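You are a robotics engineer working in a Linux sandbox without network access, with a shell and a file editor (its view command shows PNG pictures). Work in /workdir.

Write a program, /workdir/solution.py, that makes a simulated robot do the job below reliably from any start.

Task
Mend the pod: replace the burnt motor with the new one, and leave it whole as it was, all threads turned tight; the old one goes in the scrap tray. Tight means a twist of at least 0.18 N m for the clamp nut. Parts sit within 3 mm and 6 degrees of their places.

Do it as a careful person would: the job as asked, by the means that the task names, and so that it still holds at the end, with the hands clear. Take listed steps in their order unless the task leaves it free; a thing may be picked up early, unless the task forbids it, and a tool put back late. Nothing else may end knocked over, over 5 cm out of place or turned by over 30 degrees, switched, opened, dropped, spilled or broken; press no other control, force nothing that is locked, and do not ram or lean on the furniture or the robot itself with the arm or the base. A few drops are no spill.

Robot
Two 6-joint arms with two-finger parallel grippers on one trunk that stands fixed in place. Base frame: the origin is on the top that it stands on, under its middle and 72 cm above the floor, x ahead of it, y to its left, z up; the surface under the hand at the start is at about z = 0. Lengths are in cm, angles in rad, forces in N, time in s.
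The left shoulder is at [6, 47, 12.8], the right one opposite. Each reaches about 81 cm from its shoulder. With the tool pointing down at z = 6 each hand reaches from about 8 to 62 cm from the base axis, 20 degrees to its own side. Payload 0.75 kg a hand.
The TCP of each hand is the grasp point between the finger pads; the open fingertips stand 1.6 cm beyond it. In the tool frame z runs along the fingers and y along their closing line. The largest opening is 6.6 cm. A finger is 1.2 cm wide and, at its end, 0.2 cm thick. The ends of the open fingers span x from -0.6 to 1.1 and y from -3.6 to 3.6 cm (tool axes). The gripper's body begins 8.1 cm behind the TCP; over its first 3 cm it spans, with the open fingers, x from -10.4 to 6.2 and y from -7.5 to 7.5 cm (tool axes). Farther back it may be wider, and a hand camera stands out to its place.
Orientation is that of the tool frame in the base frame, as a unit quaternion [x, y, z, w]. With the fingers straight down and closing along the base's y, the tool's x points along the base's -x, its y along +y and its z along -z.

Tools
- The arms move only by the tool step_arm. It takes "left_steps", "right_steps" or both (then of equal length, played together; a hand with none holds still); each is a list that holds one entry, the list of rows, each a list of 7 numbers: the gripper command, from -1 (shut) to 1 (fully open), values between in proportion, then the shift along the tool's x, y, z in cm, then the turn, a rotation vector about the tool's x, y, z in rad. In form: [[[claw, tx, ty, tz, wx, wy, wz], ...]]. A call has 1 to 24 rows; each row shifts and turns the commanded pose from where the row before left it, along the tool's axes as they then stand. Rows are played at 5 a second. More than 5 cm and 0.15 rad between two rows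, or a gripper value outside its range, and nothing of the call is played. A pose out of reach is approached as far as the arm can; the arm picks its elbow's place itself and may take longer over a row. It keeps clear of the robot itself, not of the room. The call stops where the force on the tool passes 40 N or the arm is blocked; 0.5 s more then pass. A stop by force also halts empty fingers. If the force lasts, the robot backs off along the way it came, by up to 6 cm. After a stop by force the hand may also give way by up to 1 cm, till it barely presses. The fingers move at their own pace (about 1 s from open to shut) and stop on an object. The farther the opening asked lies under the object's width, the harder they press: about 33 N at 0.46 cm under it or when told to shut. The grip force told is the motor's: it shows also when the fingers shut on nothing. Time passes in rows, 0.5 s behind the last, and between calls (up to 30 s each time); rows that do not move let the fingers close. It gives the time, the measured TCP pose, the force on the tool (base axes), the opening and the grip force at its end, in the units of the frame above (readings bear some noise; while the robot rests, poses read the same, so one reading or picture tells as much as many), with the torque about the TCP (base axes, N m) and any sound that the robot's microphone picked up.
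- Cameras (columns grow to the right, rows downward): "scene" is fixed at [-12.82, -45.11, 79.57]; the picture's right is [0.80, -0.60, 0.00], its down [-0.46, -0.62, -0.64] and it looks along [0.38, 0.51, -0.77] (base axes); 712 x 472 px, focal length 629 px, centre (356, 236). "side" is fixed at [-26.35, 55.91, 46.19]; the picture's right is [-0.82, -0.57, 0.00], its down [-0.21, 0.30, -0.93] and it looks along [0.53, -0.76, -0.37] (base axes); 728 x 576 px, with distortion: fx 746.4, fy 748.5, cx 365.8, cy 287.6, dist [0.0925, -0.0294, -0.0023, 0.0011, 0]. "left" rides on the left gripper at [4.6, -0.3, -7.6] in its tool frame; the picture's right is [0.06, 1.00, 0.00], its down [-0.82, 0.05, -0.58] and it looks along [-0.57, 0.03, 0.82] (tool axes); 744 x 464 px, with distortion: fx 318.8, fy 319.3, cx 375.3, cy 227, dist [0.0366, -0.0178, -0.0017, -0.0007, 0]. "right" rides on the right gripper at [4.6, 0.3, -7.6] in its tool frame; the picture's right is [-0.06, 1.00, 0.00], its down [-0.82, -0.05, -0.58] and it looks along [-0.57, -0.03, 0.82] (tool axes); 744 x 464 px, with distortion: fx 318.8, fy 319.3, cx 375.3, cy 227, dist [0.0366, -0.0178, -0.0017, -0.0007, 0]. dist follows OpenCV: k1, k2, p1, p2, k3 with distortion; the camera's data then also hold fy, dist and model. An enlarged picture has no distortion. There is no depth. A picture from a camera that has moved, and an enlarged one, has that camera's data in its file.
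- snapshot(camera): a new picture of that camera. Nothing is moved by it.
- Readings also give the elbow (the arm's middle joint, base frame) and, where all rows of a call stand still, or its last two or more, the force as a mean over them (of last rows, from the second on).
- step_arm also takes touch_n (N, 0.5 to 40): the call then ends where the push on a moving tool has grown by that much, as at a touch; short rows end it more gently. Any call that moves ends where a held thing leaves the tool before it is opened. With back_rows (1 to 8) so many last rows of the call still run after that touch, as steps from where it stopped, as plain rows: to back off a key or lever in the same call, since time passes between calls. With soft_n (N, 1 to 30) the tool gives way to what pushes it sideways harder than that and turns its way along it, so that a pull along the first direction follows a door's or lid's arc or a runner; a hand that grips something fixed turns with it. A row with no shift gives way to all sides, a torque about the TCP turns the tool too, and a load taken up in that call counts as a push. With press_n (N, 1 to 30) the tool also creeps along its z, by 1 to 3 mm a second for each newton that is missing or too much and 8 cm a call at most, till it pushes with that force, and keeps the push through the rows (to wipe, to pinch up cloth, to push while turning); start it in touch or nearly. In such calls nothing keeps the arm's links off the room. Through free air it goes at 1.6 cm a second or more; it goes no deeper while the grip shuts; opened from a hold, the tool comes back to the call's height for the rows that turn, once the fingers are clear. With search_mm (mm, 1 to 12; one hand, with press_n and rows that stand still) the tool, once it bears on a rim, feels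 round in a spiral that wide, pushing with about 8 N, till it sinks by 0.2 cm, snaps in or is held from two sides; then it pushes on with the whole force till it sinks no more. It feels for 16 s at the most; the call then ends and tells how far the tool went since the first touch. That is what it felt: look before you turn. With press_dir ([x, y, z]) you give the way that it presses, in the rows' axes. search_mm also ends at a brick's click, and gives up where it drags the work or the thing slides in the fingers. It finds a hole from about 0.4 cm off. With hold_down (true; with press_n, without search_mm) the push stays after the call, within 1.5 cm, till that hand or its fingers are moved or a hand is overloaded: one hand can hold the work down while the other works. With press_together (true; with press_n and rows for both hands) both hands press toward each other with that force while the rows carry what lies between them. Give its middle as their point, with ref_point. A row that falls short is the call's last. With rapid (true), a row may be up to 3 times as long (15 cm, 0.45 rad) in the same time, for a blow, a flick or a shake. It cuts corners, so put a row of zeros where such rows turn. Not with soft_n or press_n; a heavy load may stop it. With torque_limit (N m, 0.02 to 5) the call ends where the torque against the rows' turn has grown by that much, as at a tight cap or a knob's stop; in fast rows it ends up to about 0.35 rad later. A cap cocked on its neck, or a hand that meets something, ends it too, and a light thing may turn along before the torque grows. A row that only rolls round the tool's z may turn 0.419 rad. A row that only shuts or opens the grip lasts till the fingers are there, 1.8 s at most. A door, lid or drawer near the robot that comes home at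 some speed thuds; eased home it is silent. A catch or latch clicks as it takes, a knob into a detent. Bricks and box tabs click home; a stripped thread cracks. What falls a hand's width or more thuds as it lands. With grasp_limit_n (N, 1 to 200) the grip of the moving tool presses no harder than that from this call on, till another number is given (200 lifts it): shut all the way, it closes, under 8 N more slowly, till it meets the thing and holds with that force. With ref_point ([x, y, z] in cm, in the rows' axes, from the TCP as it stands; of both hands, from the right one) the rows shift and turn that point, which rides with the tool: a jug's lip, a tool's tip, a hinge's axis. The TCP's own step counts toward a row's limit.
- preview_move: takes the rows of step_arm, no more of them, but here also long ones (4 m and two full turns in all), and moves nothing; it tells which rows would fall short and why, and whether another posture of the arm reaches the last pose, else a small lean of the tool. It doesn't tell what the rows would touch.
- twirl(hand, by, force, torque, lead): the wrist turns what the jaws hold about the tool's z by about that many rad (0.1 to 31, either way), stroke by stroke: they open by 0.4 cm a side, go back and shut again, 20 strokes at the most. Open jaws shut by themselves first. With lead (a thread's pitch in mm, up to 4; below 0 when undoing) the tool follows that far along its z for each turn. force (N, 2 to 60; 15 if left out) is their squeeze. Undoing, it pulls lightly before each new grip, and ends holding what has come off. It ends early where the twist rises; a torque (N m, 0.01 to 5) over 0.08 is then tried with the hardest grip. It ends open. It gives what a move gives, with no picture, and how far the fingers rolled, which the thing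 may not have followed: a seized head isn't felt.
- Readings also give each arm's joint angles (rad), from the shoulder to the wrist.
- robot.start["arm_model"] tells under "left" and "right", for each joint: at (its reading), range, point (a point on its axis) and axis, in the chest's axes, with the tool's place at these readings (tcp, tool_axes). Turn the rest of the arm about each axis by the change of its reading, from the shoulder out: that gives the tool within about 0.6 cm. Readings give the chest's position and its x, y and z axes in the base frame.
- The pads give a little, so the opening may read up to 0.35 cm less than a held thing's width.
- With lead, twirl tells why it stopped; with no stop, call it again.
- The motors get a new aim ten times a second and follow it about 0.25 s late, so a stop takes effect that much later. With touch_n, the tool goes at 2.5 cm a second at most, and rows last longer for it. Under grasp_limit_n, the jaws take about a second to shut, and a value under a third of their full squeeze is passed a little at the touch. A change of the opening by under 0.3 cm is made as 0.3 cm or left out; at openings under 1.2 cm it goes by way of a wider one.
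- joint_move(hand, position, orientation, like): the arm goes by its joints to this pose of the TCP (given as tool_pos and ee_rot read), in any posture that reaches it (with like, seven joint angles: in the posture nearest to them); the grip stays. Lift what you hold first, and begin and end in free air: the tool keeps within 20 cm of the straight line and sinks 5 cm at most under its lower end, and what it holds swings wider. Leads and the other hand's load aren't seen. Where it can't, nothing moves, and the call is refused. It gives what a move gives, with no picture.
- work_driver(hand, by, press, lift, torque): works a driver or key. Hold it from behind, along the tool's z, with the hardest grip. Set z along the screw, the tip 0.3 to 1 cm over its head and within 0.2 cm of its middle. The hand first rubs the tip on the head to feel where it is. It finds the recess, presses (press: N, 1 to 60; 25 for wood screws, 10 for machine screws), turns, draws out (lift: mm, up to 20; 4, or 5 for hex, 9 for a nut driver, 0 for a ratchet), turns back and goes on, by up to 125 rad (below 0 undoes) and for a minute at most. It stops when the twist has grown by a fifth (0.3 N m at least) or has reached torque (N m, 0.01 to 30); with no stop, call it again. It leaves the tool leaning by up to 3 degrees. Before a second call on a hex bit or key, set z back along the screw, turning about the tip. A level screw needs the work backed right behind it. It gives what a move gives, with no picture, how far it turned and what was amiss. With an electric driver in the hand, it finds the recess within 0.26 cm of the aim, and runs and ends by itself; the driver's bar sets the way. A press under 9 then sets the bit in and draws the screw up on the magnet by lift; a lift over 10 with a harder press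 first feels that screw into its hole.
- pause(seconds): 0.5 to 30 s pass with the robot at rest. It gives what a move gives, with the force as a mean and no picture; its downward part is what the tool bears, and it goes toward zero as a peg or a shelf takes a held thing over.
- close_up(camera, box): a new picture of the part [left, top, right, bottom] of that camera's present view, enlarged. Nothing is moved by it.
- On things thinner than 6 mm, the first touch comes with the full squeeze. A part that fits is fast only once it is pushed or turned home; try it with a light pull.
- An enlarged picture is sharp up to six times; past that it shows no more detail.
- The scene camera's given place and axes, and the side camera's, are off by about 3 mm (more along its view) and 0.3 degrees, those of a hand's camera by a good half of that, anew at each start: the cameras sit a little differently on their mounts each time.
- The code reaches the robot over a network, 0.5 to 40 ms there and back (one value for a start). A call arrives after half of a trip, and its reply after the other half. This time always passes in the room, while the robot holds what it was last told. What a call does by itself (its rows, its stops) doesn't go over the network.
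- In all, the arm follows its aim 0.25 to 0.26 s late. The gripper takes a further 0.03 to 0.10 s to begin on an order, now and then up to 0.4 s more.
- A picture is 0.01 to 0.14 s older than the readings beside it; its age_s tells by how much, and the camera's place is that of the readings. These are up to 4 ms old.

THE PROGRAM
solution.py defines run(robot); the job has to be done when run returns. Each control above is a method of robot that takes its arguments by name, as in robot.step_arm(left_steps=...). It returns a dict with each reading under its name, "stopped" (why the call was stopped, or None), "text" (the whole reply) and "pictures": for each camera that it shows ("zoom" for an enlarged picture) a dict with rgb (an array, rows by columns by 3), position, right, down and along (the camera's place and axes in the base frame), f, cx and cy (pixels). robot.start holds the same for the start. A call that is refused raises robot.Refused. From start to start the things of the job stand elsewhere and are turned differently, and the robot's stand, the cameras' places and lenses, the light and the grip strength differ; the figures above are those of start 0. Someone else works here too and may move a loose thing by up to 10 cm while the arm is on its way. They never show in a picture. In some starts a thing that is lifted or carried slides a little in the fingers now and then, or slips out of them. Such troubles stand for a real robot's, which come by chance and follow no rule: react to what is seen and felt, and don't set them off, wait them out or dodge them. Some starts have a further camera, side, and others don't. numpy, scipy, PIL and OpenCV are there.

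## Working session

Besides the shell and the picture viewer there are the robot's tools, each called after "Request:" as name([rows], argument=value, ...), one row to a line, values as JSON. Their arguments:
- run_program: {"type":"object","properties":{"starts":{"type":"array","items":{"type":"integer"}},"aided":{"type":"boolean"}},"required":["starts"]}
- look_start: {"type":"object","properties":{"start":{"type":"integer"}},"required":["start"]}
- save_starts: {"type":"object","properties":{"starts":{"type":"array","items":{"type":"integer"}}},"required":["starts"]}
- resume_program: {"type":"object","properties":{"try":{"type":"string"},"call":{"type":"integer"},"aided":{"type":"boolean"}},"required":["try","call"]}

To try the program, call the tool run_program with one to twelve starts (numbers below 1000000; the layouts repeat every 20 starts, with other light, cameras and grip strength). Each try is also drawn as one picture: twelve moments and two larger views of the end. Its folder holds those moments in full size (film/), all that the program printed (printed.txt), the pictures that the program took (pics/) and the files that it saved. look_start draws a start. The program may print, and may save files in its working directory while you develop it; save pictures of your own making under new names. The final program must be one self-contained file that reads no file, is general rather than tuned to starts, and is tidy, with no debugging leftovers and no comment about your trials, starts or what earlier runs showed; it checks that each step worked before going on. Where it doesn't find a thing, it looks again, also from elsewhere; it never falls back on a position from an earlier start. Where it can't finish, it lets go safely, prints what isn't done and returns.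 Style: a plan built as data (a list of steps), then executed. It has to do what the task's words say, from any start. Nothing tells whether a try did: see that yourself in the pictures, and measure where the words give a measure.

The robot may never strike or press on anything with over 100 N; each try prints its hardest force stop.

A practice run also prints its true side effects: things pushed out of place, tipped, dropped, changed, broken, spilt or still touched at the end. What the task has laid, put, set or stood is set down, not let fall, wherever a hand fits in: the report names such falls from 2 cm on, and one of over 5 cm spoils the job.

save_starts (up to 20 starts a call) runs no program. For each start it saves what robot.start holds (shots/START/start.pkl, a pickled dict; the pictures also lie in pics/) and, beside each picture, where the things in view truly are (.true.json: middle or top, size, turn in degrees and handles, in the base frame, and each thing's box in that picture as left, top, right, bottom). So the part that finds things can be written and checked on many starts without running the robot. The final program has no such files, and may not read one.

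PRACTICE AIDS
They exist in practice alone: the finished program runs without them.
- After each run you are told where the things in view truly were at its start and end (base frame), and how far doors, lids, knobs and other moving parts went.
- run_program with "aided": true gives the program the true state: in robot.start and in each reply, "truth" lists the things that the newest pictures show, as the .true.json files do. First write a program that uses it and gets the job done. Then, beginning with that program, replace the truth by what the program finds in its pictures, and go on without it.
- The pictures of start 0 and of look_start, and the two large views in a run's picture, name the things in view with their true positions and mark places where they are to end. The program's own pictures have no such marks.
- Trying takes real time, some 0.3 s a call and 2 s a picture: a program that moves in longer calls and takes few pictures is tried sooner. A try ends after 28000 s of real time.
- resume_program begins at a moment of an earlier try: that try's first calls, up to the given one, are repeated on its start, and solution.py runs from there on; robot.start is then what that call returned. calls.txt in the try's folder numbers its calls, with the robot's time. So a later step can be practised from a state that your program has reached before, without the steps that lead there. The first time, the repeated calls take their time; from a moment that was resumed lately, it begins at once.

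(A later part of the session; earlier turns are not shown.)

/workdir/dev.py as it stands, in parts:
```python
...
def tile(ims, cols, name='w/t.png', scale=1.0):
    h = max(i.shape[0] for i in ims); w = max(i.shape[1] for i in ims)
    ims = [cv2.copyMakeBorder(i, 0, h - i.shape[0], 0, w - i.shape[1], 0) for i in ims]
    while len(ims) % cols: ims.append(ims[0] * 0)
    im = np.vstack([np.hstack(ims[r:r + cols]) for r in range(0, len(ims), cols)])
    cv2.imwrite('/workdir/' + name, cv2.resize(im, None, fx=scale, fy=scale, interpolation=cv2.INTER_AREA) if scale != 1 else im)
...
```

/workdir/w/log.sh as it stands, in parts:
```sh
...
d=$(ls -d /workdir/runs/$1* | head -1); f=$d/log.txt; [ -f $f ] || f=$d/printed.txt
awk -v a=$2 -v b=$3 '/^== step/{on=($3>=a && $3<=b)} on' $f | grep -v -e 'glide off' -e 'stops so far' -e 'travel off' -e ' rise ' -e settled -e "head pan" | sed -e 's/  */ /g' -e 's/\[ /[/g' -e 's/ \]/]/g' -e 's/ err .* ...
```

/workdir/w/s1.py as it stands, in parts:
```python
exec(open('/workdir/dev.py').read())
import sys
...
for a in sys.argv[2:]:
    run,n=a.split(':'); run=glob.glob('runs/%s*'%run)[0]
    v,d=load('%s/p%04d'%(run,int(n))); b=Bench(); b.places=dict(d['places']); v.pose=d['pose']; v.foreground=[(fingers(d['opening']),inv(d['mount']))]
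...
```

Request:
run_program(starts=[160,162,165,166], aided=true)

```text
start 160: the program ran to its end; ended at 2491 s after 1413 calls; force stops 0; side effects: none; picture: runs/028_start160/film.png
truly, at the start (base frame, cm): new motor middle [19.9, -24.5, 3.1], turned 0.0 degrees; motor clamp middle [23.7, -6.0, 6.3], turned -90.0 degrees; clamp nut middle [26.5, -6.0, 6.9], turned -90.0 degrees; burnt motor middle [23.7, -6.6, 4.5], turned -90.0 degrees; scrap tray top [23.2, 13.5, 2.4], turned -90.0 degrees; drive pod base middle [25.7, -5.9, 5.4], turned -90.0 degrees; scrap tray middle [23.2, 13.5, 3.2], turned -90.0 degrees; teal work board middle [27.7, -6.0, 1.5], turned -90.0 degrees; pod leaflet middle [54.4, -6.0, 13.3], turned -90.0 degrees
truly, at the end (base frame, cm): new motor middle [23.7, -6.7, 4.5], turned -90.0 degrees; motor clamp middle [23.6, -6.1, 6.3], turned -90.0 degrees; clamp nut middle [26.5, -6.0, 6.9], turned -143.0 degrees; burnt motor middle [23.2, 13.6, 3.5], turned -89.0 degrees; scrap tray top [23.2, 13.5, 2.4], turned -90.0 degrees; scrap tray middle [23.2, 13.5, 3.2], turned -90.0 degrees; drive pod base middle [25.7, -5.9, 5.4], turned -90.0 degrees; teal work board middle [27.7, -6.0, 1.5], turned -90.0 degrees; pod leaflet middle [54.4, -6.0, 13.3], turned -90.0 degrees
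FLIPPED new motor true [ 14.4 -20.2   1.1] yaw -2.0 tilt 180 believed tilt 180
Trouble: fit the new motor: the fingers didn't get hold of the new motor alone
Trouble: fit the new motor: the fingers didn't get hold of the new motor alone
Trouble: fit the new motor: the fingers didn't get hold of the new motor alone
Trouble: fit the new motor: the fingers didn't get hold of the new motor alone
Trouble: fit the new motor: the fingers didn't get hold of the new motor alone
Trouble: fit the new motor: the new motor isn't seen where it should be
Trouble: fit the new motor: no hand can bring the new motor to its place
FLIPPED clamp true [ 10.2 -11.4   0.7] yaw -1.0 tilt 0 believed tilt 1
Done.

start 162: the program ran to its end; ended at 2014 s after 1297 calls; force stops 0; side effects: none; picture: runs/028_start162/film.png
truly, at the start (base frame, cm): new motor middle [19.9, -19.5, 3.1], turned 0.0 degrees; motor clamp middle [23.7, -1.0, 6.3], turned -90.0 degrees; clamp nut middle [26.5, -1.0, 6.9], turned -90.0 degrees; burnt motor middle [23.7, -1.6, 4.5], turned -90.0 degrees; scrap tray top [23.2, 18.5, 2.4], turned -90.0 degrees; drive pod base middle [25.7, -0.9, 5.4], turned -90.0 degrees; scrap tray middle [23.2, 18.5, 3.2], turned -90.0 degrees; teal work board middle [27.7, -1.0, 1.5], turned -90.0 degrees; pod leaflet middle [54.4, -1.0, 13.3], turned -90.0 degrees
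truly, at the end (base frame, cm): new motor middle [23.6, -1.6, 4.5], turned -90.0 degrees; motor clamp middle [25.5, -14.2, 2.7], turned 91.0 degrees; clamp nut middle [32.8, -10.0, 2.8], turned -96.0 degrees; burnt motor middle [23.2, 18.6, 3.5], turned -90.0 degrees; scrap tray top [23.2, 18.5, 2.4], turned -90.0 degrees; scrap tray middle [23.2, 18.5, 3.2], turned -90.0 degrees; drive pod base middle [25.6, -0.9, 5.4], turned -90.0 degrees; teal work board middle [27.7, -1.0, 1.5], turned -90.0 degrees; pod leaflet middle [54.4, -1.0, 13.3], turned -90.0 degrees
Trouble: unscrew the clamp nut: the open fingers met something by the nut
FLIPPED new motor true [  7.9 -20.7   1.1] yaw 92.0 tilt 180 believed tilt 117
Trouble: fit the new motor: the fingers didn't get hold of the new motor alone
Trouble: fit the new motor: the fingers didn't get hold of the new motor alone
Trouble: fit the new motor: the new motor left the fingers
FLIPPED clamp true [  9.4 -18.2   0.7] yaw 119.0 tilt 180 believed tilt 0
Trouble: fit the clamp: the fingers didn't get hold of the clamp alone
Trouble: fit the clamp: the fingers didn't get hold of the clamp alone
Trouble: fit the clamp: the fingers didn't get hold of the clamp alone
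Trouble: fit the clamp: the fingers didn't get hold of the clamp alone
Trouble: fit the clamp: the fingers didn't get hold of the clamp alone
Trouble: fit the clamp: the clamp doesn't go down into its place
Trouble: fit the clamp: the clamp doesn't go down into its place
Trouble: fit the clamp: the clamp doesn't go down into its place
Not done: fit the clamp; screw the clamp nut on; tighten the clamp nut

start 165: the program ran to its end; ended at 1063 s after 712 calls; force stops 0; side effects: none; picture: runs/028_start165/film.png
truly, at the start (base frame, cm): new motor middle [24.9, -14.5, 3.1], turned 0.0 degrees; motor clamp middle [28.7, 4.0, 6.3], turned -90.0 degrees; clamp nut middle [31.5, 4.0, 6.9], turned -90.0 degrees; burnt motor middle [28.7, 3.4, 4.5], turned -90.0 degrees; scrap tray top [28.2, 23.5, 2.4], turned -90.0 degrees; scrap tray middle [28.2, 23.5, 3.2], turned -90.0 degrees; drive pod base middle [30.7, 4.1, 5.4], turned -90.0 degrees; teal work board middle [32.7, 4.0, 1.5], turned -90.0 degrees; pod leaflet middle [59.4, 4.0, 13.3], turned -90.0 degrees
truly, at the end (base frame, cm): new motor middle [28.7, 3.4, 4.5], turned -90.0 degrees; motor clamp middle [28.7, 4.0, 6.3], turned -91.0 degrees; clamp nut middle [31.5, 4.0, 6.9], turned -135.0 degrees; burnt motor middle [28.3, 23.5, 3.5], turned -90.0 degrees; scrap tray top [28.2, 23.5, 2.4], turned -90.0 degrees; scrap tray middle [28.2, 23.5, 3.2], turned -90.0 degrees; drive pod base middle [30.7, 4.1, 5.4], turned -91.0 degrees; teal work board middle [32.7, 4.0, 1.5], turned -90.0 degrees
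Trouble: fit the new motor: the new motor isn't seen where it should be
FLIPPED clamp true [13.9 20.4  0.7] yaw 91.0 tilt 0 believed tilt 1
Done.

start 166: the program ran to its end; ended at 1383 s after 1010 calls; force stops 0; side effects: none; picture: runs/028_start166/film.png
truly, at the start (base frame, cm): new motor middle [24.9, -9.5, 3.1], turned 0.0 degrees; motor clamp middle [28.7, 9.0, 6.3], turned -90.0 degrees; clamp nut middle [31.5, 9.0, 6.9], turned -90.0 degrees; burnt motor middle [28.7, 8.4, 4.5], turned -90.0 degrees; scrap tray top [28.2, 28.5, 2.4], turned -90.0 degrees; scrap tray middle [28.2, 28.5, 3.2], turned -90.0 degrees; drive pod base middle [30.7, 9.1, 5.4], turned -90.0 degrees; teal work board middle [32.7, 9.0, 1.5], turned -90.0 degrees; pod leaflet middle [59.4, 9.0, 13.3], turned -90.0 degrees
truly, at the end (base frame, cm): new motor middle [28.7, 8.4, 4.5], turned -91.0 degrees; motor clamp middle [28.7, 9.0, 6.3], turned -90.0 degrees; clamp nut middle [31.5, 9.0, 6.9], turned -141.0 degrees; burnt motor middle [28.3, 28.5, 3.5], turned -89.0 degrees; scrap tray top [28.2, 28.5, 2.4], turned -90.0 degrees; scrap tray middle [28.2, 28.5, 3.2], turned -90.0 degrees; drive pod base middle [30.7, 9.1, 5.4], turned -91.0 degrees; teal work board middle [32.7, 9.0, 1.5], turned -90.0 degrees; pod leaflet middle [59.4, 9.0, 13.3], turned -90.0 degrees
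FLIPPED new motor true [ 9.7 22.4  1.1] yaw 88.0 tilt 180 believed tilt 30
Trouble: fit the new motor: the new motor doesn't go down into its place
Trouble: fit the new motor: the new motor doesn't go down into its place
FLIPPED clamp true [12.2 17.8  0.7] yaw 0.0 tilt 0 believed tilt 2
Done.
```

```bash
cd /workdir && f() { awk '/FLIPPED new/{on=1} /^== step 6/{on=0} on' runs/028_start$1/log.txt | grep -E "^ *(take|LOCATE|set down|Trouble|FLIPPED|blocked)" | sed -e 's/  */ /g' -e 's/Trouble: fit the new motor//' -e 's/new motor//' | cut -c1-140; }; f 160; echo; f 166; echo; grep -A1 "grasp_limit_n': 30" runs/028_start160/calls.log | grep -o " w[0-9.]*" | tr -d '\n'
```

```text
FLIPPED  true [ 14.4 -20.2 1.1] yaw -2.0 tilt 180 believed tilt 180
 take  right width 2.8 cost 8.00 lean 20 askew 160
 set down  [ 12.98 -18.23 1.92] tilt 117 lean 43
 LOCATE  [ 12.74 -20.21 2.43] yaw 87 tilt 136 true [ 12.8 -19.5 1.4] yaw 88.0 tilt 116
 take  right width 2.8 cost 8.50 lean 24 askew 160
: the fingers didn't get hold of the  alone
 LOCATE  [ 12.52 -20.65 1.9 ] yaw 88 tilt 109 true [ 12.8 -19.5 1.4] yaw 87.0 tilt 116
 take  right width 2.2 cost 4.50 lean 20 askew 90
: the fingers didn't get hold of the  alone
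 LOCATE  [ 12.46 -20.74 1.97] yaw 88 tilt 107 true [ 12.8 -19.6 1.4] yaw 85.0 tilt 124
 take  right width 2.2 cost 4.50 lean 18 askew 90
: the fingers didn't get hold of the  alone
 LOCATE  [ 12.38 -20.94 1.7 ] yaw 83 tilt 92 true [ 12.7 -19.8 1.4] yaw 82.0 tilt 116
 take  right width 2.2 cost 4.50 lean 3 askew 90
: the fingers didn't get hold of the  alone
 LOCATE  [ 12.53 -20.58 2.26] yaw 86 tilt 132 true [ 12.7 -19.8 1.4] yaw 81.0 tilt 116
 take  right width 2.2 cost 4.50 lean 42 askew 90
: the fingers didn't get hold of the  alone
 LOCATE  [ 12.79 -20.64 2.55] yaw 149 tilt 155 true [ 12.7 -20.1 1.4] yaw 79.0 tilt 124
 take  right width 2.8 cost 8.00 lean 14 askew 160
: the  isn't seen where it should be
 LOCATE  [ 12.74 -18.82 1.34] yaw 74 tilt 108 true [ 12.7 -20.1 1.4] yaw 79.0 tilt 124
 take  right width 2.2 cost 5.00 lean 19 askew 90
 set down  [ 8.98 -18.25 0.79] tilt 56 lean 34
 LOCATE  [ 8.26 -20.77 2.01] yaw 82 tilt 115 true [ 8.5 -19.8 1.4] yaw 81.0 tilt 79
 take  right width 2.2 cost 4.50 lean 25 askew 90
 set down  [ 13.01 -24.23 0.56] tilt 39 lean 52
 LOCATE  [ 13.98 -23.91 0.32] yaw 80 tilt 45 true [ 13.9 -24.6 1.1] yaw 80.0 tilt 180
 take  right width 2.8 cost 2.00 lean 5 askew 40
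 set down  [ 11.98 -18.24 0.1 ] tilt 6 lean 34
 LOCATE  [ 11.65 -18.83 2.97] yaw 79 tilt 167 true [ 11.9 -18.6 1.4] yaw 80.0 tilt 139
 take  right width 2.8 cost 8.00 lean 7 askew 160
 set down  [ 11.98 -18.24 1.9 ] tilt 117 lean 43
 LOCATE  [ 12.41 -19.65 2.71] yaw 150 tilt 174 true [ 12.6 -19.8 1.1] yaw -57.0 tilt 180
 take  right width 2.8 cost 8.00 lean 20 askew 160
 set down  [ 11.99 -21.24 1.76] tilt 108 lean 52
 LOCATE  [ 11.71 -21.61 2.01] yaw 77 tilt 108 true [ 11.6 -22.5 1.4] yaw 78.0 tilt 109
: no hand can bring the  to its place
 take  right width 2.2 cost 4.50 lean 18 askew 90
 set down  [ 11.98 -18.24 0.64] tilt 47 lean 43
 LOCATE  [ 11.74 -18.37 0.98] yaw 78 tilt 49 true [ 11.7 -19.2 1.4] yaw 77.0 tilt 49
 take  right width 2.8 cost 1.50 lean 29 askew 20
 set down  [ 9.99 -19.75 0.01] tilt 0 lean 20
 take  right width 2.8 cost 0.50 lean 11 askew 10

FLIPPED  true [ 9.7 22.4 1.1] yaw 88.0 tilt 180 believed tilt 30
 take  left width 2.8 cost 1.50 lean 10 askew 20
 set down  [11.87 22.04 0.01] tilt 0 lean 21
 take  left width 2.8 cost 0.75 lean 1 askew 0
 blocked [-0.02 -0.14 1.32]
 blocked [-0.09 0.02 1.41]
 blocked [ 0.02 -0.09 1.46]
 blocked [ 0.04 -0.06 1.43]
 blocked [-0.02 0.06 1.42]
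: the  doesn't go down into its place
 blocked [ 0.02 -0.11 1.31]
 blocked [-0.01 -0.06 1.37]
 blocked [ 0.05 -0.03 1.38]
 blocked [-0.02 0.03 1.4 ]
 blocked [ 0.01 -0.03 1.3 ]
: the  doesn't go down into its place
 set down  [-8.07 3.97 0.01] tilt 0 lean 6
 take  left width 2.8 cost 0.75 lean 1 askew 0

 w2.46 w1.89 w2.7 w2.7 w2.11 w2.7 w2.7 w2.19 w2.7 w2.7 w2.62 w2.7 w2.19 w2.11 w2.7 w2.7 w2.7 w2.11 w2.7 w2.7 w1.89 w1.92 w2.48
```

```bash
cd /workdir && awk '/^== step 6/{on=1} on' runs/028_start162/log.txt | grep -E "^ *(take|LOCATE|set down|Trouble|FLIPPED|spot)" | sed -e 's/  */ /g' -e 's/Trouble: fit the clamp//' -e 's/ clamp//' | cut -c1-140 | head -24;  grep -A1 "grasp_limit_n': 30" runs/028_start162/calls.log | grep -o " w[0-9.]*" | tr -d '\n'; echo; grep -B12 "open fingers met" runs/028_start162/log.txt | grep -v "glide off" | sed -e 's/  */ /g' | cut -c1-200
```

```text
 take right width 2.0 cost 0.00 lean 40 askew 40
 set down [ 6.73 -14.67 3.73] tilt 95 lean 54
 spot right p872 ['0.74/57', '0.53/48', '0.53/38', '0.17/12', '0.10/7']
 spot right p875 ['0.74/57', '0.53/48', '0.53/38', '0.17/12', '0.10/7', '0.82/103', '0.84/102', '0.85/103', '0.08/6', '0.00/0']
 LOCATE [ 9.33 -18.25 0. ] yaw -60 tilt 0 true [ 9.4 -18.2 0.7] yaw 119.0 tilt 180
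FLIPPED true [ 9.4 -18.2 0.7] yaw 119.0 tilt 180 believed tilt 0
 take right width 2.0 cost 0.00 lean 0 askew 0
: the fingers didn't get hold of the alone
 spot right p907 ['0.86/107', '0.86/100', '0.02/2', '0.00/0']
 LOCATE [ 9.25 -18.26 0. ] yaw -60 tilt 0 true [ 9.4 -18.2 0.7] yaw 119.0 tilt 180
 take right width 2.0 cost 0.50 lean 20 askew 20
: the fingers didn't get hold of the alone
 spot right p937 ['0.68/81', '0.68/81', '0.40/37', '0.00/0']
 spot right p940 ['0.68/81', '0.68/81', '0.40/37', '0.00/0', '0.41/48', '0.84/106', '0.07/4', '0.00/0']
 LOCATE [ 9.79 -17.56 0. ] yaw -50 tilt 0 true [ 9.9 -18. 0.7] yaw 129.0 tilt 180
 take right width 2.0 cost 0.00 lean 0 askew 0
: the fingers didn't get hold of the alone
 spot right p970 ['0.85/98', '0.85/108', '0.03/3', '0.02/1']
 LOCATE [ 9.81 -17.59 0. ] yaw -50 tilt 0 true [ 9.9 -18. 0.7] yaw 129.0 tilt 180
 take right width 2.0 cost 1.80 lean 0 askew 0
: the fingers didn't get hold of the alone
 spot right p1006 ['0.86/106', '0.88/99', '0.02/2', '0.00/0']
 LOCATE [ 9.76 -17.54 0. ] yaw -51 tilt 0 true [ 9.9 -18. 0.7] yaw 129.0 tilt 180
 take right width 2.0 cost 0.00 lean 0 askew 0
 w2.44 w1.88 w2.69 w2.69 w2.11 w2.69 w2.69 w2.69 w2.69 w2.69 w2.69 w2.1 w2.69 w2.69 w1.91 w0.0 w0.0 w0.0 w0.0 w0.0 w1.87
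 travel off [ 0.01 -0.01 0.29]
 travel off [ 0.12 -0.09 -0.42]
 look p13 r 0.89/329 tcp [-1.4 -2.57 10.78] yaw 70 err [-0.45 0.3 0.21] [-0.49 0.67 0.22] w 6.6
 mount right [-0.3 -0.15 0.22 0. 0. -0. ] 0.84 97
 look p15 r 0.92/357 tcp [-1.19 -2.16 10.55] yaw 70 err [-0.25 0.71 -0.02] [-0.22 0.55 0.37] w 6.6
== step 1 unscrew the clamp nut (call 15, 12 s, real 18 s)
 travel off [-0.13 0.07 -0.04]
 look p18 r 0.95/191 tcp [ 2.71 -0.09 9.34] yaw 70 err [-0.29 0.53 -0.03] [-0.33 0.42 0.25] w 3.4
 look p22 r 0.82/259 tcp [ 2.82 -0.07 7.56] yaw -99 err [-0.28 0.43 -0.03] [-0.31 0.54 1.14] w 3.4
 sight nut 0.77/46 moved [-0.04 -0.06 -0.13] [-0.17 -0.08 0.01] in pod [ 2.76 -0.06 4.07] [-0.17 -0.08 0.01] | true [2.8 0. 4.9] yaw 0.0 tilt 0
 stroke [0.04 0.03 0.09] [ 0.1 1.4 12.6] [-0.11 0.16 -0.03] 2.45
 [28 step_arm] ['stopped in row 19 (right hand): the torque grew by the amount asked; the commanded pose is now the measured one']
Trouble: unscrew the clamp nut: the open fingers met something by the nut
```

```bash
cd /workdir && awk '/FLIPPED new/{on=1} /^== step 6/{on=0} on' runs/028_start166/log.txt | grep -E "^ *(sight|look)" | sed -e 's/  */ /g' -e 's/ err .*//' -e 's/moved .* in pod/pod/' | sed -n '1,4p;9,16p;60,70p' | cut -c1-140; grep -B12 "FLIPPED new" runs/028_start166/log.txt | grep -E "spot|LOCATE" | cut -c1-150;  grep -B40 "tilt 45 true" runs/028_start160/log.txt | grep -E "spot|LOCATE" | cut -c1-150
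```

```text
 look p396 l 0.00/0 tcp [10.77 22.7 5.01] yaw -2
 sight new motor 0.65/50 pod [ 9.45 21.95 0.36] [-19.51 24.21 85.94] | true [ 9.7 22.4 1.1] yaw 88.0 tilt 180
 look p398 l 0.00/0 tcp [10.64 23.07 5.08] yaw -3
 sight new motor 0.65/49 pod [ 9.45 22. 0.41] [-16.99 22.96 86.34] | true [ 9.7 22.4 1.1] yaw 88.0 tilt 180
 look p437 l 0.00/0 tcp [14.01 22.66 6.24] yaw -2
 sight new motor 0.84/47 pod [11.99 22.72 0.19] [ 0.01 0.03 86.92] | true [12. 22.7 1.1] yaw 87.0 tilt 180
 look p443 l 0.00/0 tcp [13.77 22.66 4.6 ] yaw -3
 sight new motor 0.69/45 pod [11.98 22.74 0.15] [-0.09 0.02 86.67] | true [12. 22.7 1.1] yaw 87.0 tilt 180
 look p460 l 0.80/133 tcp [ 0.11 -2.59 7.77] yaw -90
 sight new motor 0.74/49 pod [ 0.04 -0.77 5.67] [1.01 0.05 1.33] | true [-0. -0.8 6.7] yaw 0.0 tilt 180
 look p469 l 0.81/176 tcp [-0.03 -2.34 6.24] yaw -92
 sight new motor 0.82/67 pod [-0.04 -0.43 4.32] [ 3.69 -1.07 0.35] | true [-0.1 -0.6 5.1] yaw -1.0 tilt 178
 sight new motor 0.63/37 pod [-7.72 3.3 0.01] [-0.12 -0.05 1.67] | true [-7.7 3.3 1.1] yaw 1.0 tilt 180
 look p684 l 0.93/236 tcp [-7.67 1.52 4.36] yaw -89
 sight new motor 0.71/47 pod [-7.77 3.32 0.04] [0.01 0.07 0.42] | true [-7.7 3.3 1.1] yaw 1.0 tilt 180
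 look p700 l 0.84/147 tcp [-0.08 -2.23 7.53] yaw -90
 sight new motor 0.92/61 pod [-0.11 -0.45 5.37] [ 0.19 -0.04 0.38] | true [-0.1 -0.6 6.4] yaw 0.0 tilt 180
 look p704 l 0.82/181 tcp [ 0.02 -2.37 6.09] yaw -91
 sight new motor 0.71/47 pod [-0.04 -0.59 3.94] [ 0.13 -1.09 1.27] | true [-0. -0.7 5. ] yaw -1.0 tilt 179
 look p715 l 0.82/200 tcp [ 0.07 -2.38 4.91] yaw -92
 sight new motor 0.66/43 pod [ 0. -0.6 2.78] [ 1.59 -2.1 1.51] | true [ 0.1 -0.7 3.9] yaw -2.0 tilt 179
 look p725 l 0.72/216 tcp [ 0.03 -2.4 3.54] yaw -92
 sight new motor 0.68/45 pod [-0.04 -0.58 1.45] [ 0.96 -2.43 2.06] | true [ 0.1 -0.7 2.5] yaw -1.0 tilt 179
   LOCATE new motor [ 9.18 22.13  0.27] yaw 88 tilt 12 true [ 9.7 22.4  1.1] yaw 88.0 tilt 180
   spot new motor left p390 ['0.68/38', '0.67/40', '0.59/16', '0.13/10', '0.16/12', '0.15/8', '0.00/0']
   spot new motor left p393 ['0.68/38', '0.67/40', '0.59/16', '0.13/10', '0.16/12', '0.15/8', '0.00/0', '0.12/11', '0.86/62', '0.24/6', '0.82/56', '0.
   LOCATE new motor [ 9.78 21.95  0.15] yaw 88 tilt 30 true [ 9.7 22.4  1.1] yaw 88.0 tilt 180
   spot new motor right p775 ['0.77/44', '0.22/15', '0.80/47', '0.50/9', '0.26/10', '0.33/18', '0.00/0']
   spot new motor right p778 ['0.77/44', '0.22/15', '0.80/47', '0.50/9', '0.26/10', '0.33/18', '0.00/0', '0.88/66', '0.86/63', '0.17/13', '0.45/9', '0
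   LOCATE new motor [ 13.98 -23.91   0.32] yaw 80 tilt 45 true [ 13.9 -24.6   1.1] yaw 80.0 tilt 180
```

```bash
cd /workdir && cat > w/c4.py <<'E'
exec(open('/workdir/dev.py').read())
import sys
ims=[]
for a in sys.argv[1:]:
    run,n=a.split(':'); run=glob.glob('runs/%s*'%run)[0]
    im=cv2.imread('%s/p%04d.png'%(run,int(n))); im=cv2.resize(im[20:320,200:550],None,fx=1.3,fy=1.3,interpolation=cv2.INTER_CUBIC); cv2.putText(im,a[-8:],(10,30),0,1,(0,255,255),2); ims.append(im)
tile(ims,3)
E
awk '/FLIPPED new/{on=1} on' runs/028_start166/log.txt | grep -B2 -m1 blocked | cut -c1-200; awk '/FLIPPED new/{on=1} on' runs/028_start166/log.txt | grep -m1 -B14 blocked | grep glide | tail -5; python3 w/c4.py 028_start166:393 028_start160:778 028_start166:443 028_start166:469 028_start166:725 028_start166:$(awk '/FLIPPED new/{on=1} on' runs/028_start166/log.txt | grep -B2 -m1 blocked | grep -o "look p[0-9]*" | tr -dc 0-9)
```

```text
   look p495 l 0.88/211 tcp [-0.03 -2.58  4.66] yaw -89 err [-0.04 -0.17  0.17] [-0.88  0.46 -2.41] w 2.7
   sight new motor 0.78/62 moved [ 0.03 -0.01 -0.01] [-2.06  2.48 -2.67] in pod [-0.02 -0.74  2.72] [-2.64  0.43 -0.8 ] | true [-0.1 -1.   3.3] yaw 0.0 tilt 167
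   blocked [-0.02 -0.14  1.32]
      glide off [-0.19 -0.08  2.32] behind 0.00 lag [ 1.   20.46  6.    3.    0.    6.  ] [-1.1  1.8  5.7]
      glide off [-0.17 -0.08  2.31] behind 0.24 lag [ 0.99 24.1   8.37 -3.77 -7.68  6.73] [-0.3  1.5 11.9]
      glide off [-0.15 -0.1   2.3 ] behind 0.48 lag [  0.98  27.73  11.75  -1.38 -12.66   6.45] [-0.5  2.3 13.1]
      glide off [-0.04 -0.11  2.15] behind 0.59 lag [-1.02 29.37  9.12  4.01 -7.65  8.18] [-2.1  3.9 15.2]
```

View /workdir/w/t.png

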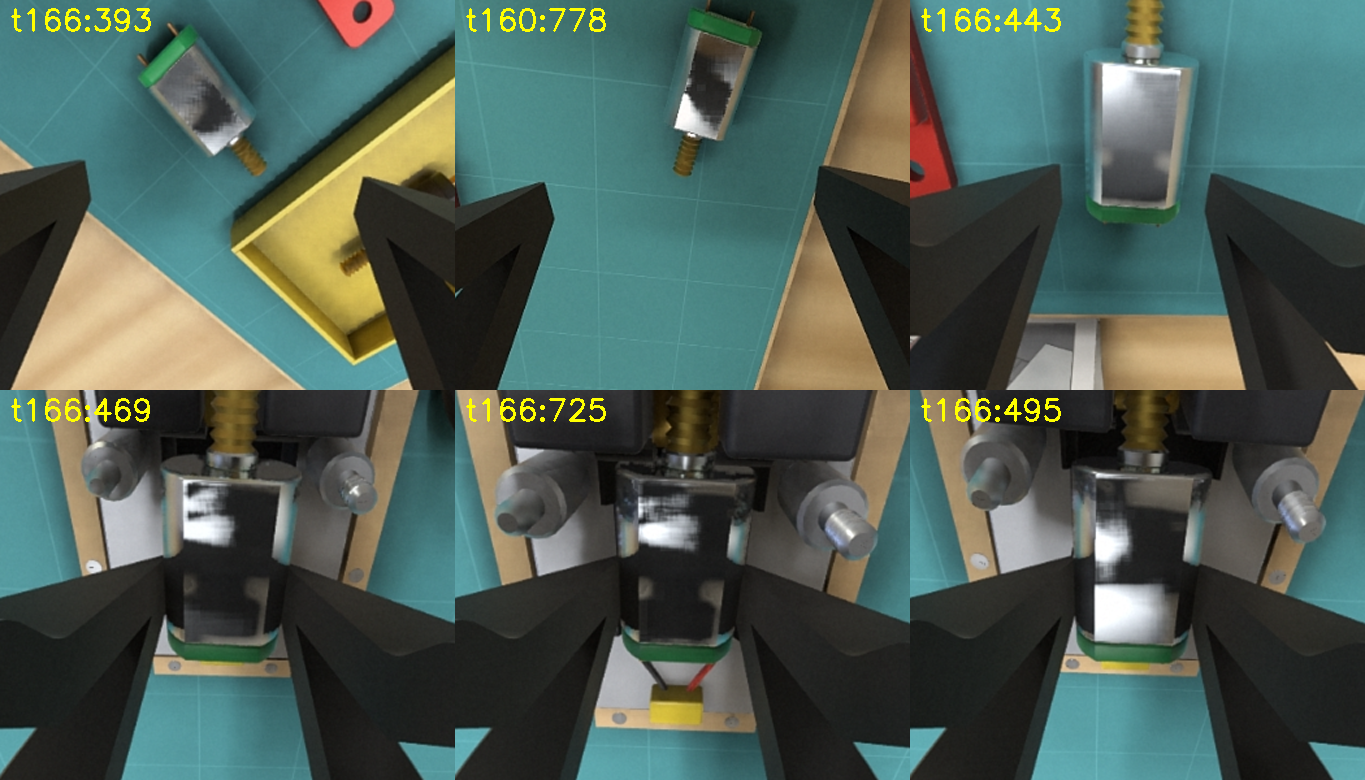

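```bash
cd /workdir && awk '/look p469 /{on=1} /look p495 /{on=0} on' runs/028_start166/log.txt | sed -e 's/  */ /g' -e 's/ err .*//' -e 's/moved .* in pod/pod/' | cut -c1-150; grep -h "blocked" runs/02[5-8]*/log.txt | wc -l;  grep -c "blocked" runs/02[5-8]*/log.txt | grep -v ":0"
```

```text
 look p469 l 0.81/176 tcp [-0.03 -2.34 6.24] yaw -92
 sight new motor 0.82/67 pod [-0.04 -0.43 4.32] [ 3.69 -1.07 0.35] | true [-0.1 -0.6 5.1] yaw -1.0 tilt 178
 look p471 l 0.83/174 tcp [ 0.04 -2.38 6.09] yaw -92
 sight new motor 0.73/60 pod [ 0.03 -0.48 4.18] [ 2.28 -1.71 0.34] | true [-0. -0.7 4.9] yaw -2.0 tilt 175
 look p474 l 0.92/174 tcp [ 0.05 -2.41 6.17] yaw -92
 sight new motor 0.80/66 pod [ 0.03 -0.56 4.24] [ 0.1 1.97 -1.78] | true [-0. -0.8 4.9] yaw -2.0 tilt 172
 look p480 l 0.88/213 tcp [-0.01 -2.44 4.79] yaw -90
 sight new motor 0.74/60 pod [-0.07 -0.56 2.89] [ 0.39 -0.56 1.46] | true [-0.1 -0.8 3.5] yaw 0.0 tilt 172
 look p482 l 0.78/194 tcp [ 0.09 -2.47 4.79] yaw -92
 sight new motor 0.78/63 pod [ 0.08 -0.61 2.87] [-0.16 2.16 -1.9 ] | true [-0. -0.9 3.5] yaw -1.0 tilt 171
 look p489 l 0.91/218 tcp [-0.1 -2.46 4.83] yaw -89
 sight new motor 0.74/60 pod [-0.12 -0.6 2.92] [-0.09 -1.52 1.69] | true [-0.2 -0.9 3.5] yaw 1.0 tilt 171
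 glide off [-0.19 -0.08 2.32] behind 0.00 lag [ 1. 20.46 6. 3. 0. 6. ] [-1.1 1.8 5.7]
 glide off [-0.17 -0.08 2.31] behind 0.24 lag [ 0.99 24.1 8.37 -3.77 -7.68 6.73] [-0.3 1.5 11.9]
 glide off [-0.15 -0.1 2.3 ] behind 0.48 lag [ 0.98 27.73 11.75 -1.38 -12.66 6.45] [-0.5 2.3 13.1]
 glide off [-0.04 -0.11 2.15] behind 0.59 lag [-1.02 29.37 9.12 4.01 -7.65 8.18] [-2.1 3.9 15.2]
50
runs/025_start101/log.txt:3
runs/025_start102/log.txt:1
runs/025_start103/log.txt:2
runs/025_start105/log.txt:1
runs/025_start106/log.txt:1
runs/025_start111/log.txt:1
runs/025_start116/log.txt:5
runs/025_start117/log.txt:3
runs/026_start102/log.txt:1
runs/026_start114/log.txt:1
runs/026_start137/log.txt:1
runs/026_start138/log.txt:1
runs/027_start142/log.txt:1
runs/027_start145/log.txt:2
runs/028_start162/log.txt:16
runs/028_start166/log.txt:10
```

```bash
cd /workdir && grep -A1 -E "^(2[3-9]|30) " runs/028_start162/calls.log | cut -c1-200; n=$(grep -B1 "open fingers met" runs/027_start145/log.txt | grep -o "\[[0-9]* step" | tr -dc 0-9); grep -A1 -E "^($((n-2))|$((n-1))|$n) " runs/027_start145/calls.log | cut -c1-200; grep -c "open fingers met" runs/02[3-8]*/log.txt | grep -v ":0"
```

```text
23 step_arm {'right_steps': '6 rows g0.04 sum [ 0.03 -0.07  0.79  0.    0.01 -0.01]'}
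      t23.7 p[26.53, -0.89, 9.09] F[0.3, 1.7, 2.2] T[-0.12, -0.02, 0.0] w3.4 g0.1 q[1.155, 0.557, 0.0, 1.216, -0.009, 1.358, 2.897] stop=None []
24 step_arm {'right_steps': '3 rows g0.04 sum [ 0.01  0.01  0.18 -0.    0.   -0.  ]'}
      t24.8 p[26.51, -0.83, 8.95] F[1.7, 0.8, 2.1] T[-0.11, 0.01, 0.04] w3.4 g0.2 q[1.155, 0.559, 0.0, 1.22, -0.007, 1.353, 2.894] stop=None []
25 step_arm {'right_steps': '2 rows g-1.00 sum [0. 0. 0. 0. 0. 0.]', 'grasp_limit_n': 200}
      t26.0 p[26.54, -0.83, 8.93] F[0.3, -0.3, 7.5] T[-0.13, 0.01, -0.03] w2.45 g33.4 q[1.155, 0.559, 0.0, 1.22, -0.007, 1.351, 2.892] stop=None []
26 step_arm {'right_steps': '20 rows g-1.00 sum [ 0.    0.    0.    0.    0.   -5.79]', 'torque_limit': 0.9}
      t30.5 p[26.6, -0.84, 9.01] F[0.1, 1.4, 12.6] T[-0.11, 0.16, -0.03] w2.45 g33.1 q[1.155, 0.552, 0.0, 1.229, -0.009, 1.34, -2.889] stop=None []
27 step_arm {'right_steps': '2 rows g0.04 sum [0. 0. 0. 0. 0. 0.]', 'grasp_limit_n': 200}
      t32.5 p[26.62, -0.8, 8.99] F[1.4, 2.8, 1.1] T[-0.12, 0.05, -0.02] w3.45 g0.1 q[1.155, 0.552, 0.0, 1.229, -0.009, 1.337, -2.894] stop=None []
28 step_arm {'right_steps': '20 rows g0.04 sum [0.  0.  0.  0.  0.  5.8]', 'torque_limit': 0.15}
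      t36.8 p[26.9, -1.51, 8.4] F[-1.1, -1.9, -0.9] T[-0.13, 0.04, 0.01] w3.45 g0.1 q[1.145, 0.56, 0.0, 1.236, -0.012, 1.356, 2.032] stop=stopped in row 19 (right hand): the torque grew by the amount 
29 step_arm {'right_steps': '3 rows g0.04 sum [-0.09 -0.15 -1.57 -0.02  0.01  0.  ]'}
      t37.9 p[26.79, -1.63, 8.61] F[-0.6, 0.0, -2.9] T[0.11, -0.1, 0.02] w3.45 g0.1 q[1.145, 0.557, 0.0, 1.234, -0.01, 1.365, 2.021] stop=None []
30 step_arm {'right_steps': '2 rows g0.04 sum [ 0.01  0.08 -0.25 -0.    0.   -0.  ]'}
      t38.9 p[26.79, -1.64, 8.83] F[1.4, 0.1, -2.2] T[0.09, -0.04, 0.03] w3.45 g0.0 q[1.145, 0.553, 0.0, 1.232, -0.01, 1.368, 2.021] stop=None []
27 step_arm {'left_steps': '20 rows g-1.00 sum [ 0.   0.   0.   0.   0.  -5.8]', 'torque_limit': 0.9}
      t33.4 p[31.3, 3.45, 8.95] F[1.0, -2.0, 12.1] T[0.23, 0.0, -0.03] w2.5 g33.3 q[1.037, 0.538, 0.0, 1.255, 0.019, 1.318, 2.892] stop=None []
28 step_arm {'left_steps': '2 rows g0.04 sum [0. 0. 0. 0. 0. 0.]', 'grasp_limit_n': 200}
      t35.4 p[31.29, 3.48, 8.97] F[-1.1, 2.5, -1.1] T[-0.14, -0.06, 0.01] w3.49 g0.2 q[1.037, 0.538, 0.0, 1.253, 0.019, 1.321, 2.897] stop=None []
29 step_arm {'left_steps': '20 rows g0.04 sum [0.  0.  0.  0.  0.  5.8]', 'torque_limit': 0.15}
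      t38.2 p[31.06, 3.12, 8.76] F[0.3, -0.7, -1.4] T[-0.1, -0.03, -0.02] w3.49 g0.0 q[1.042, 0.539, 0.0, 1.258, 0.026, 1.306, 0.183] stop=stopped in row 12 (left hand): the torque grew by the amount 
runs/027_start145/log.txt:1
runs/028_start162/log.txt:1
```

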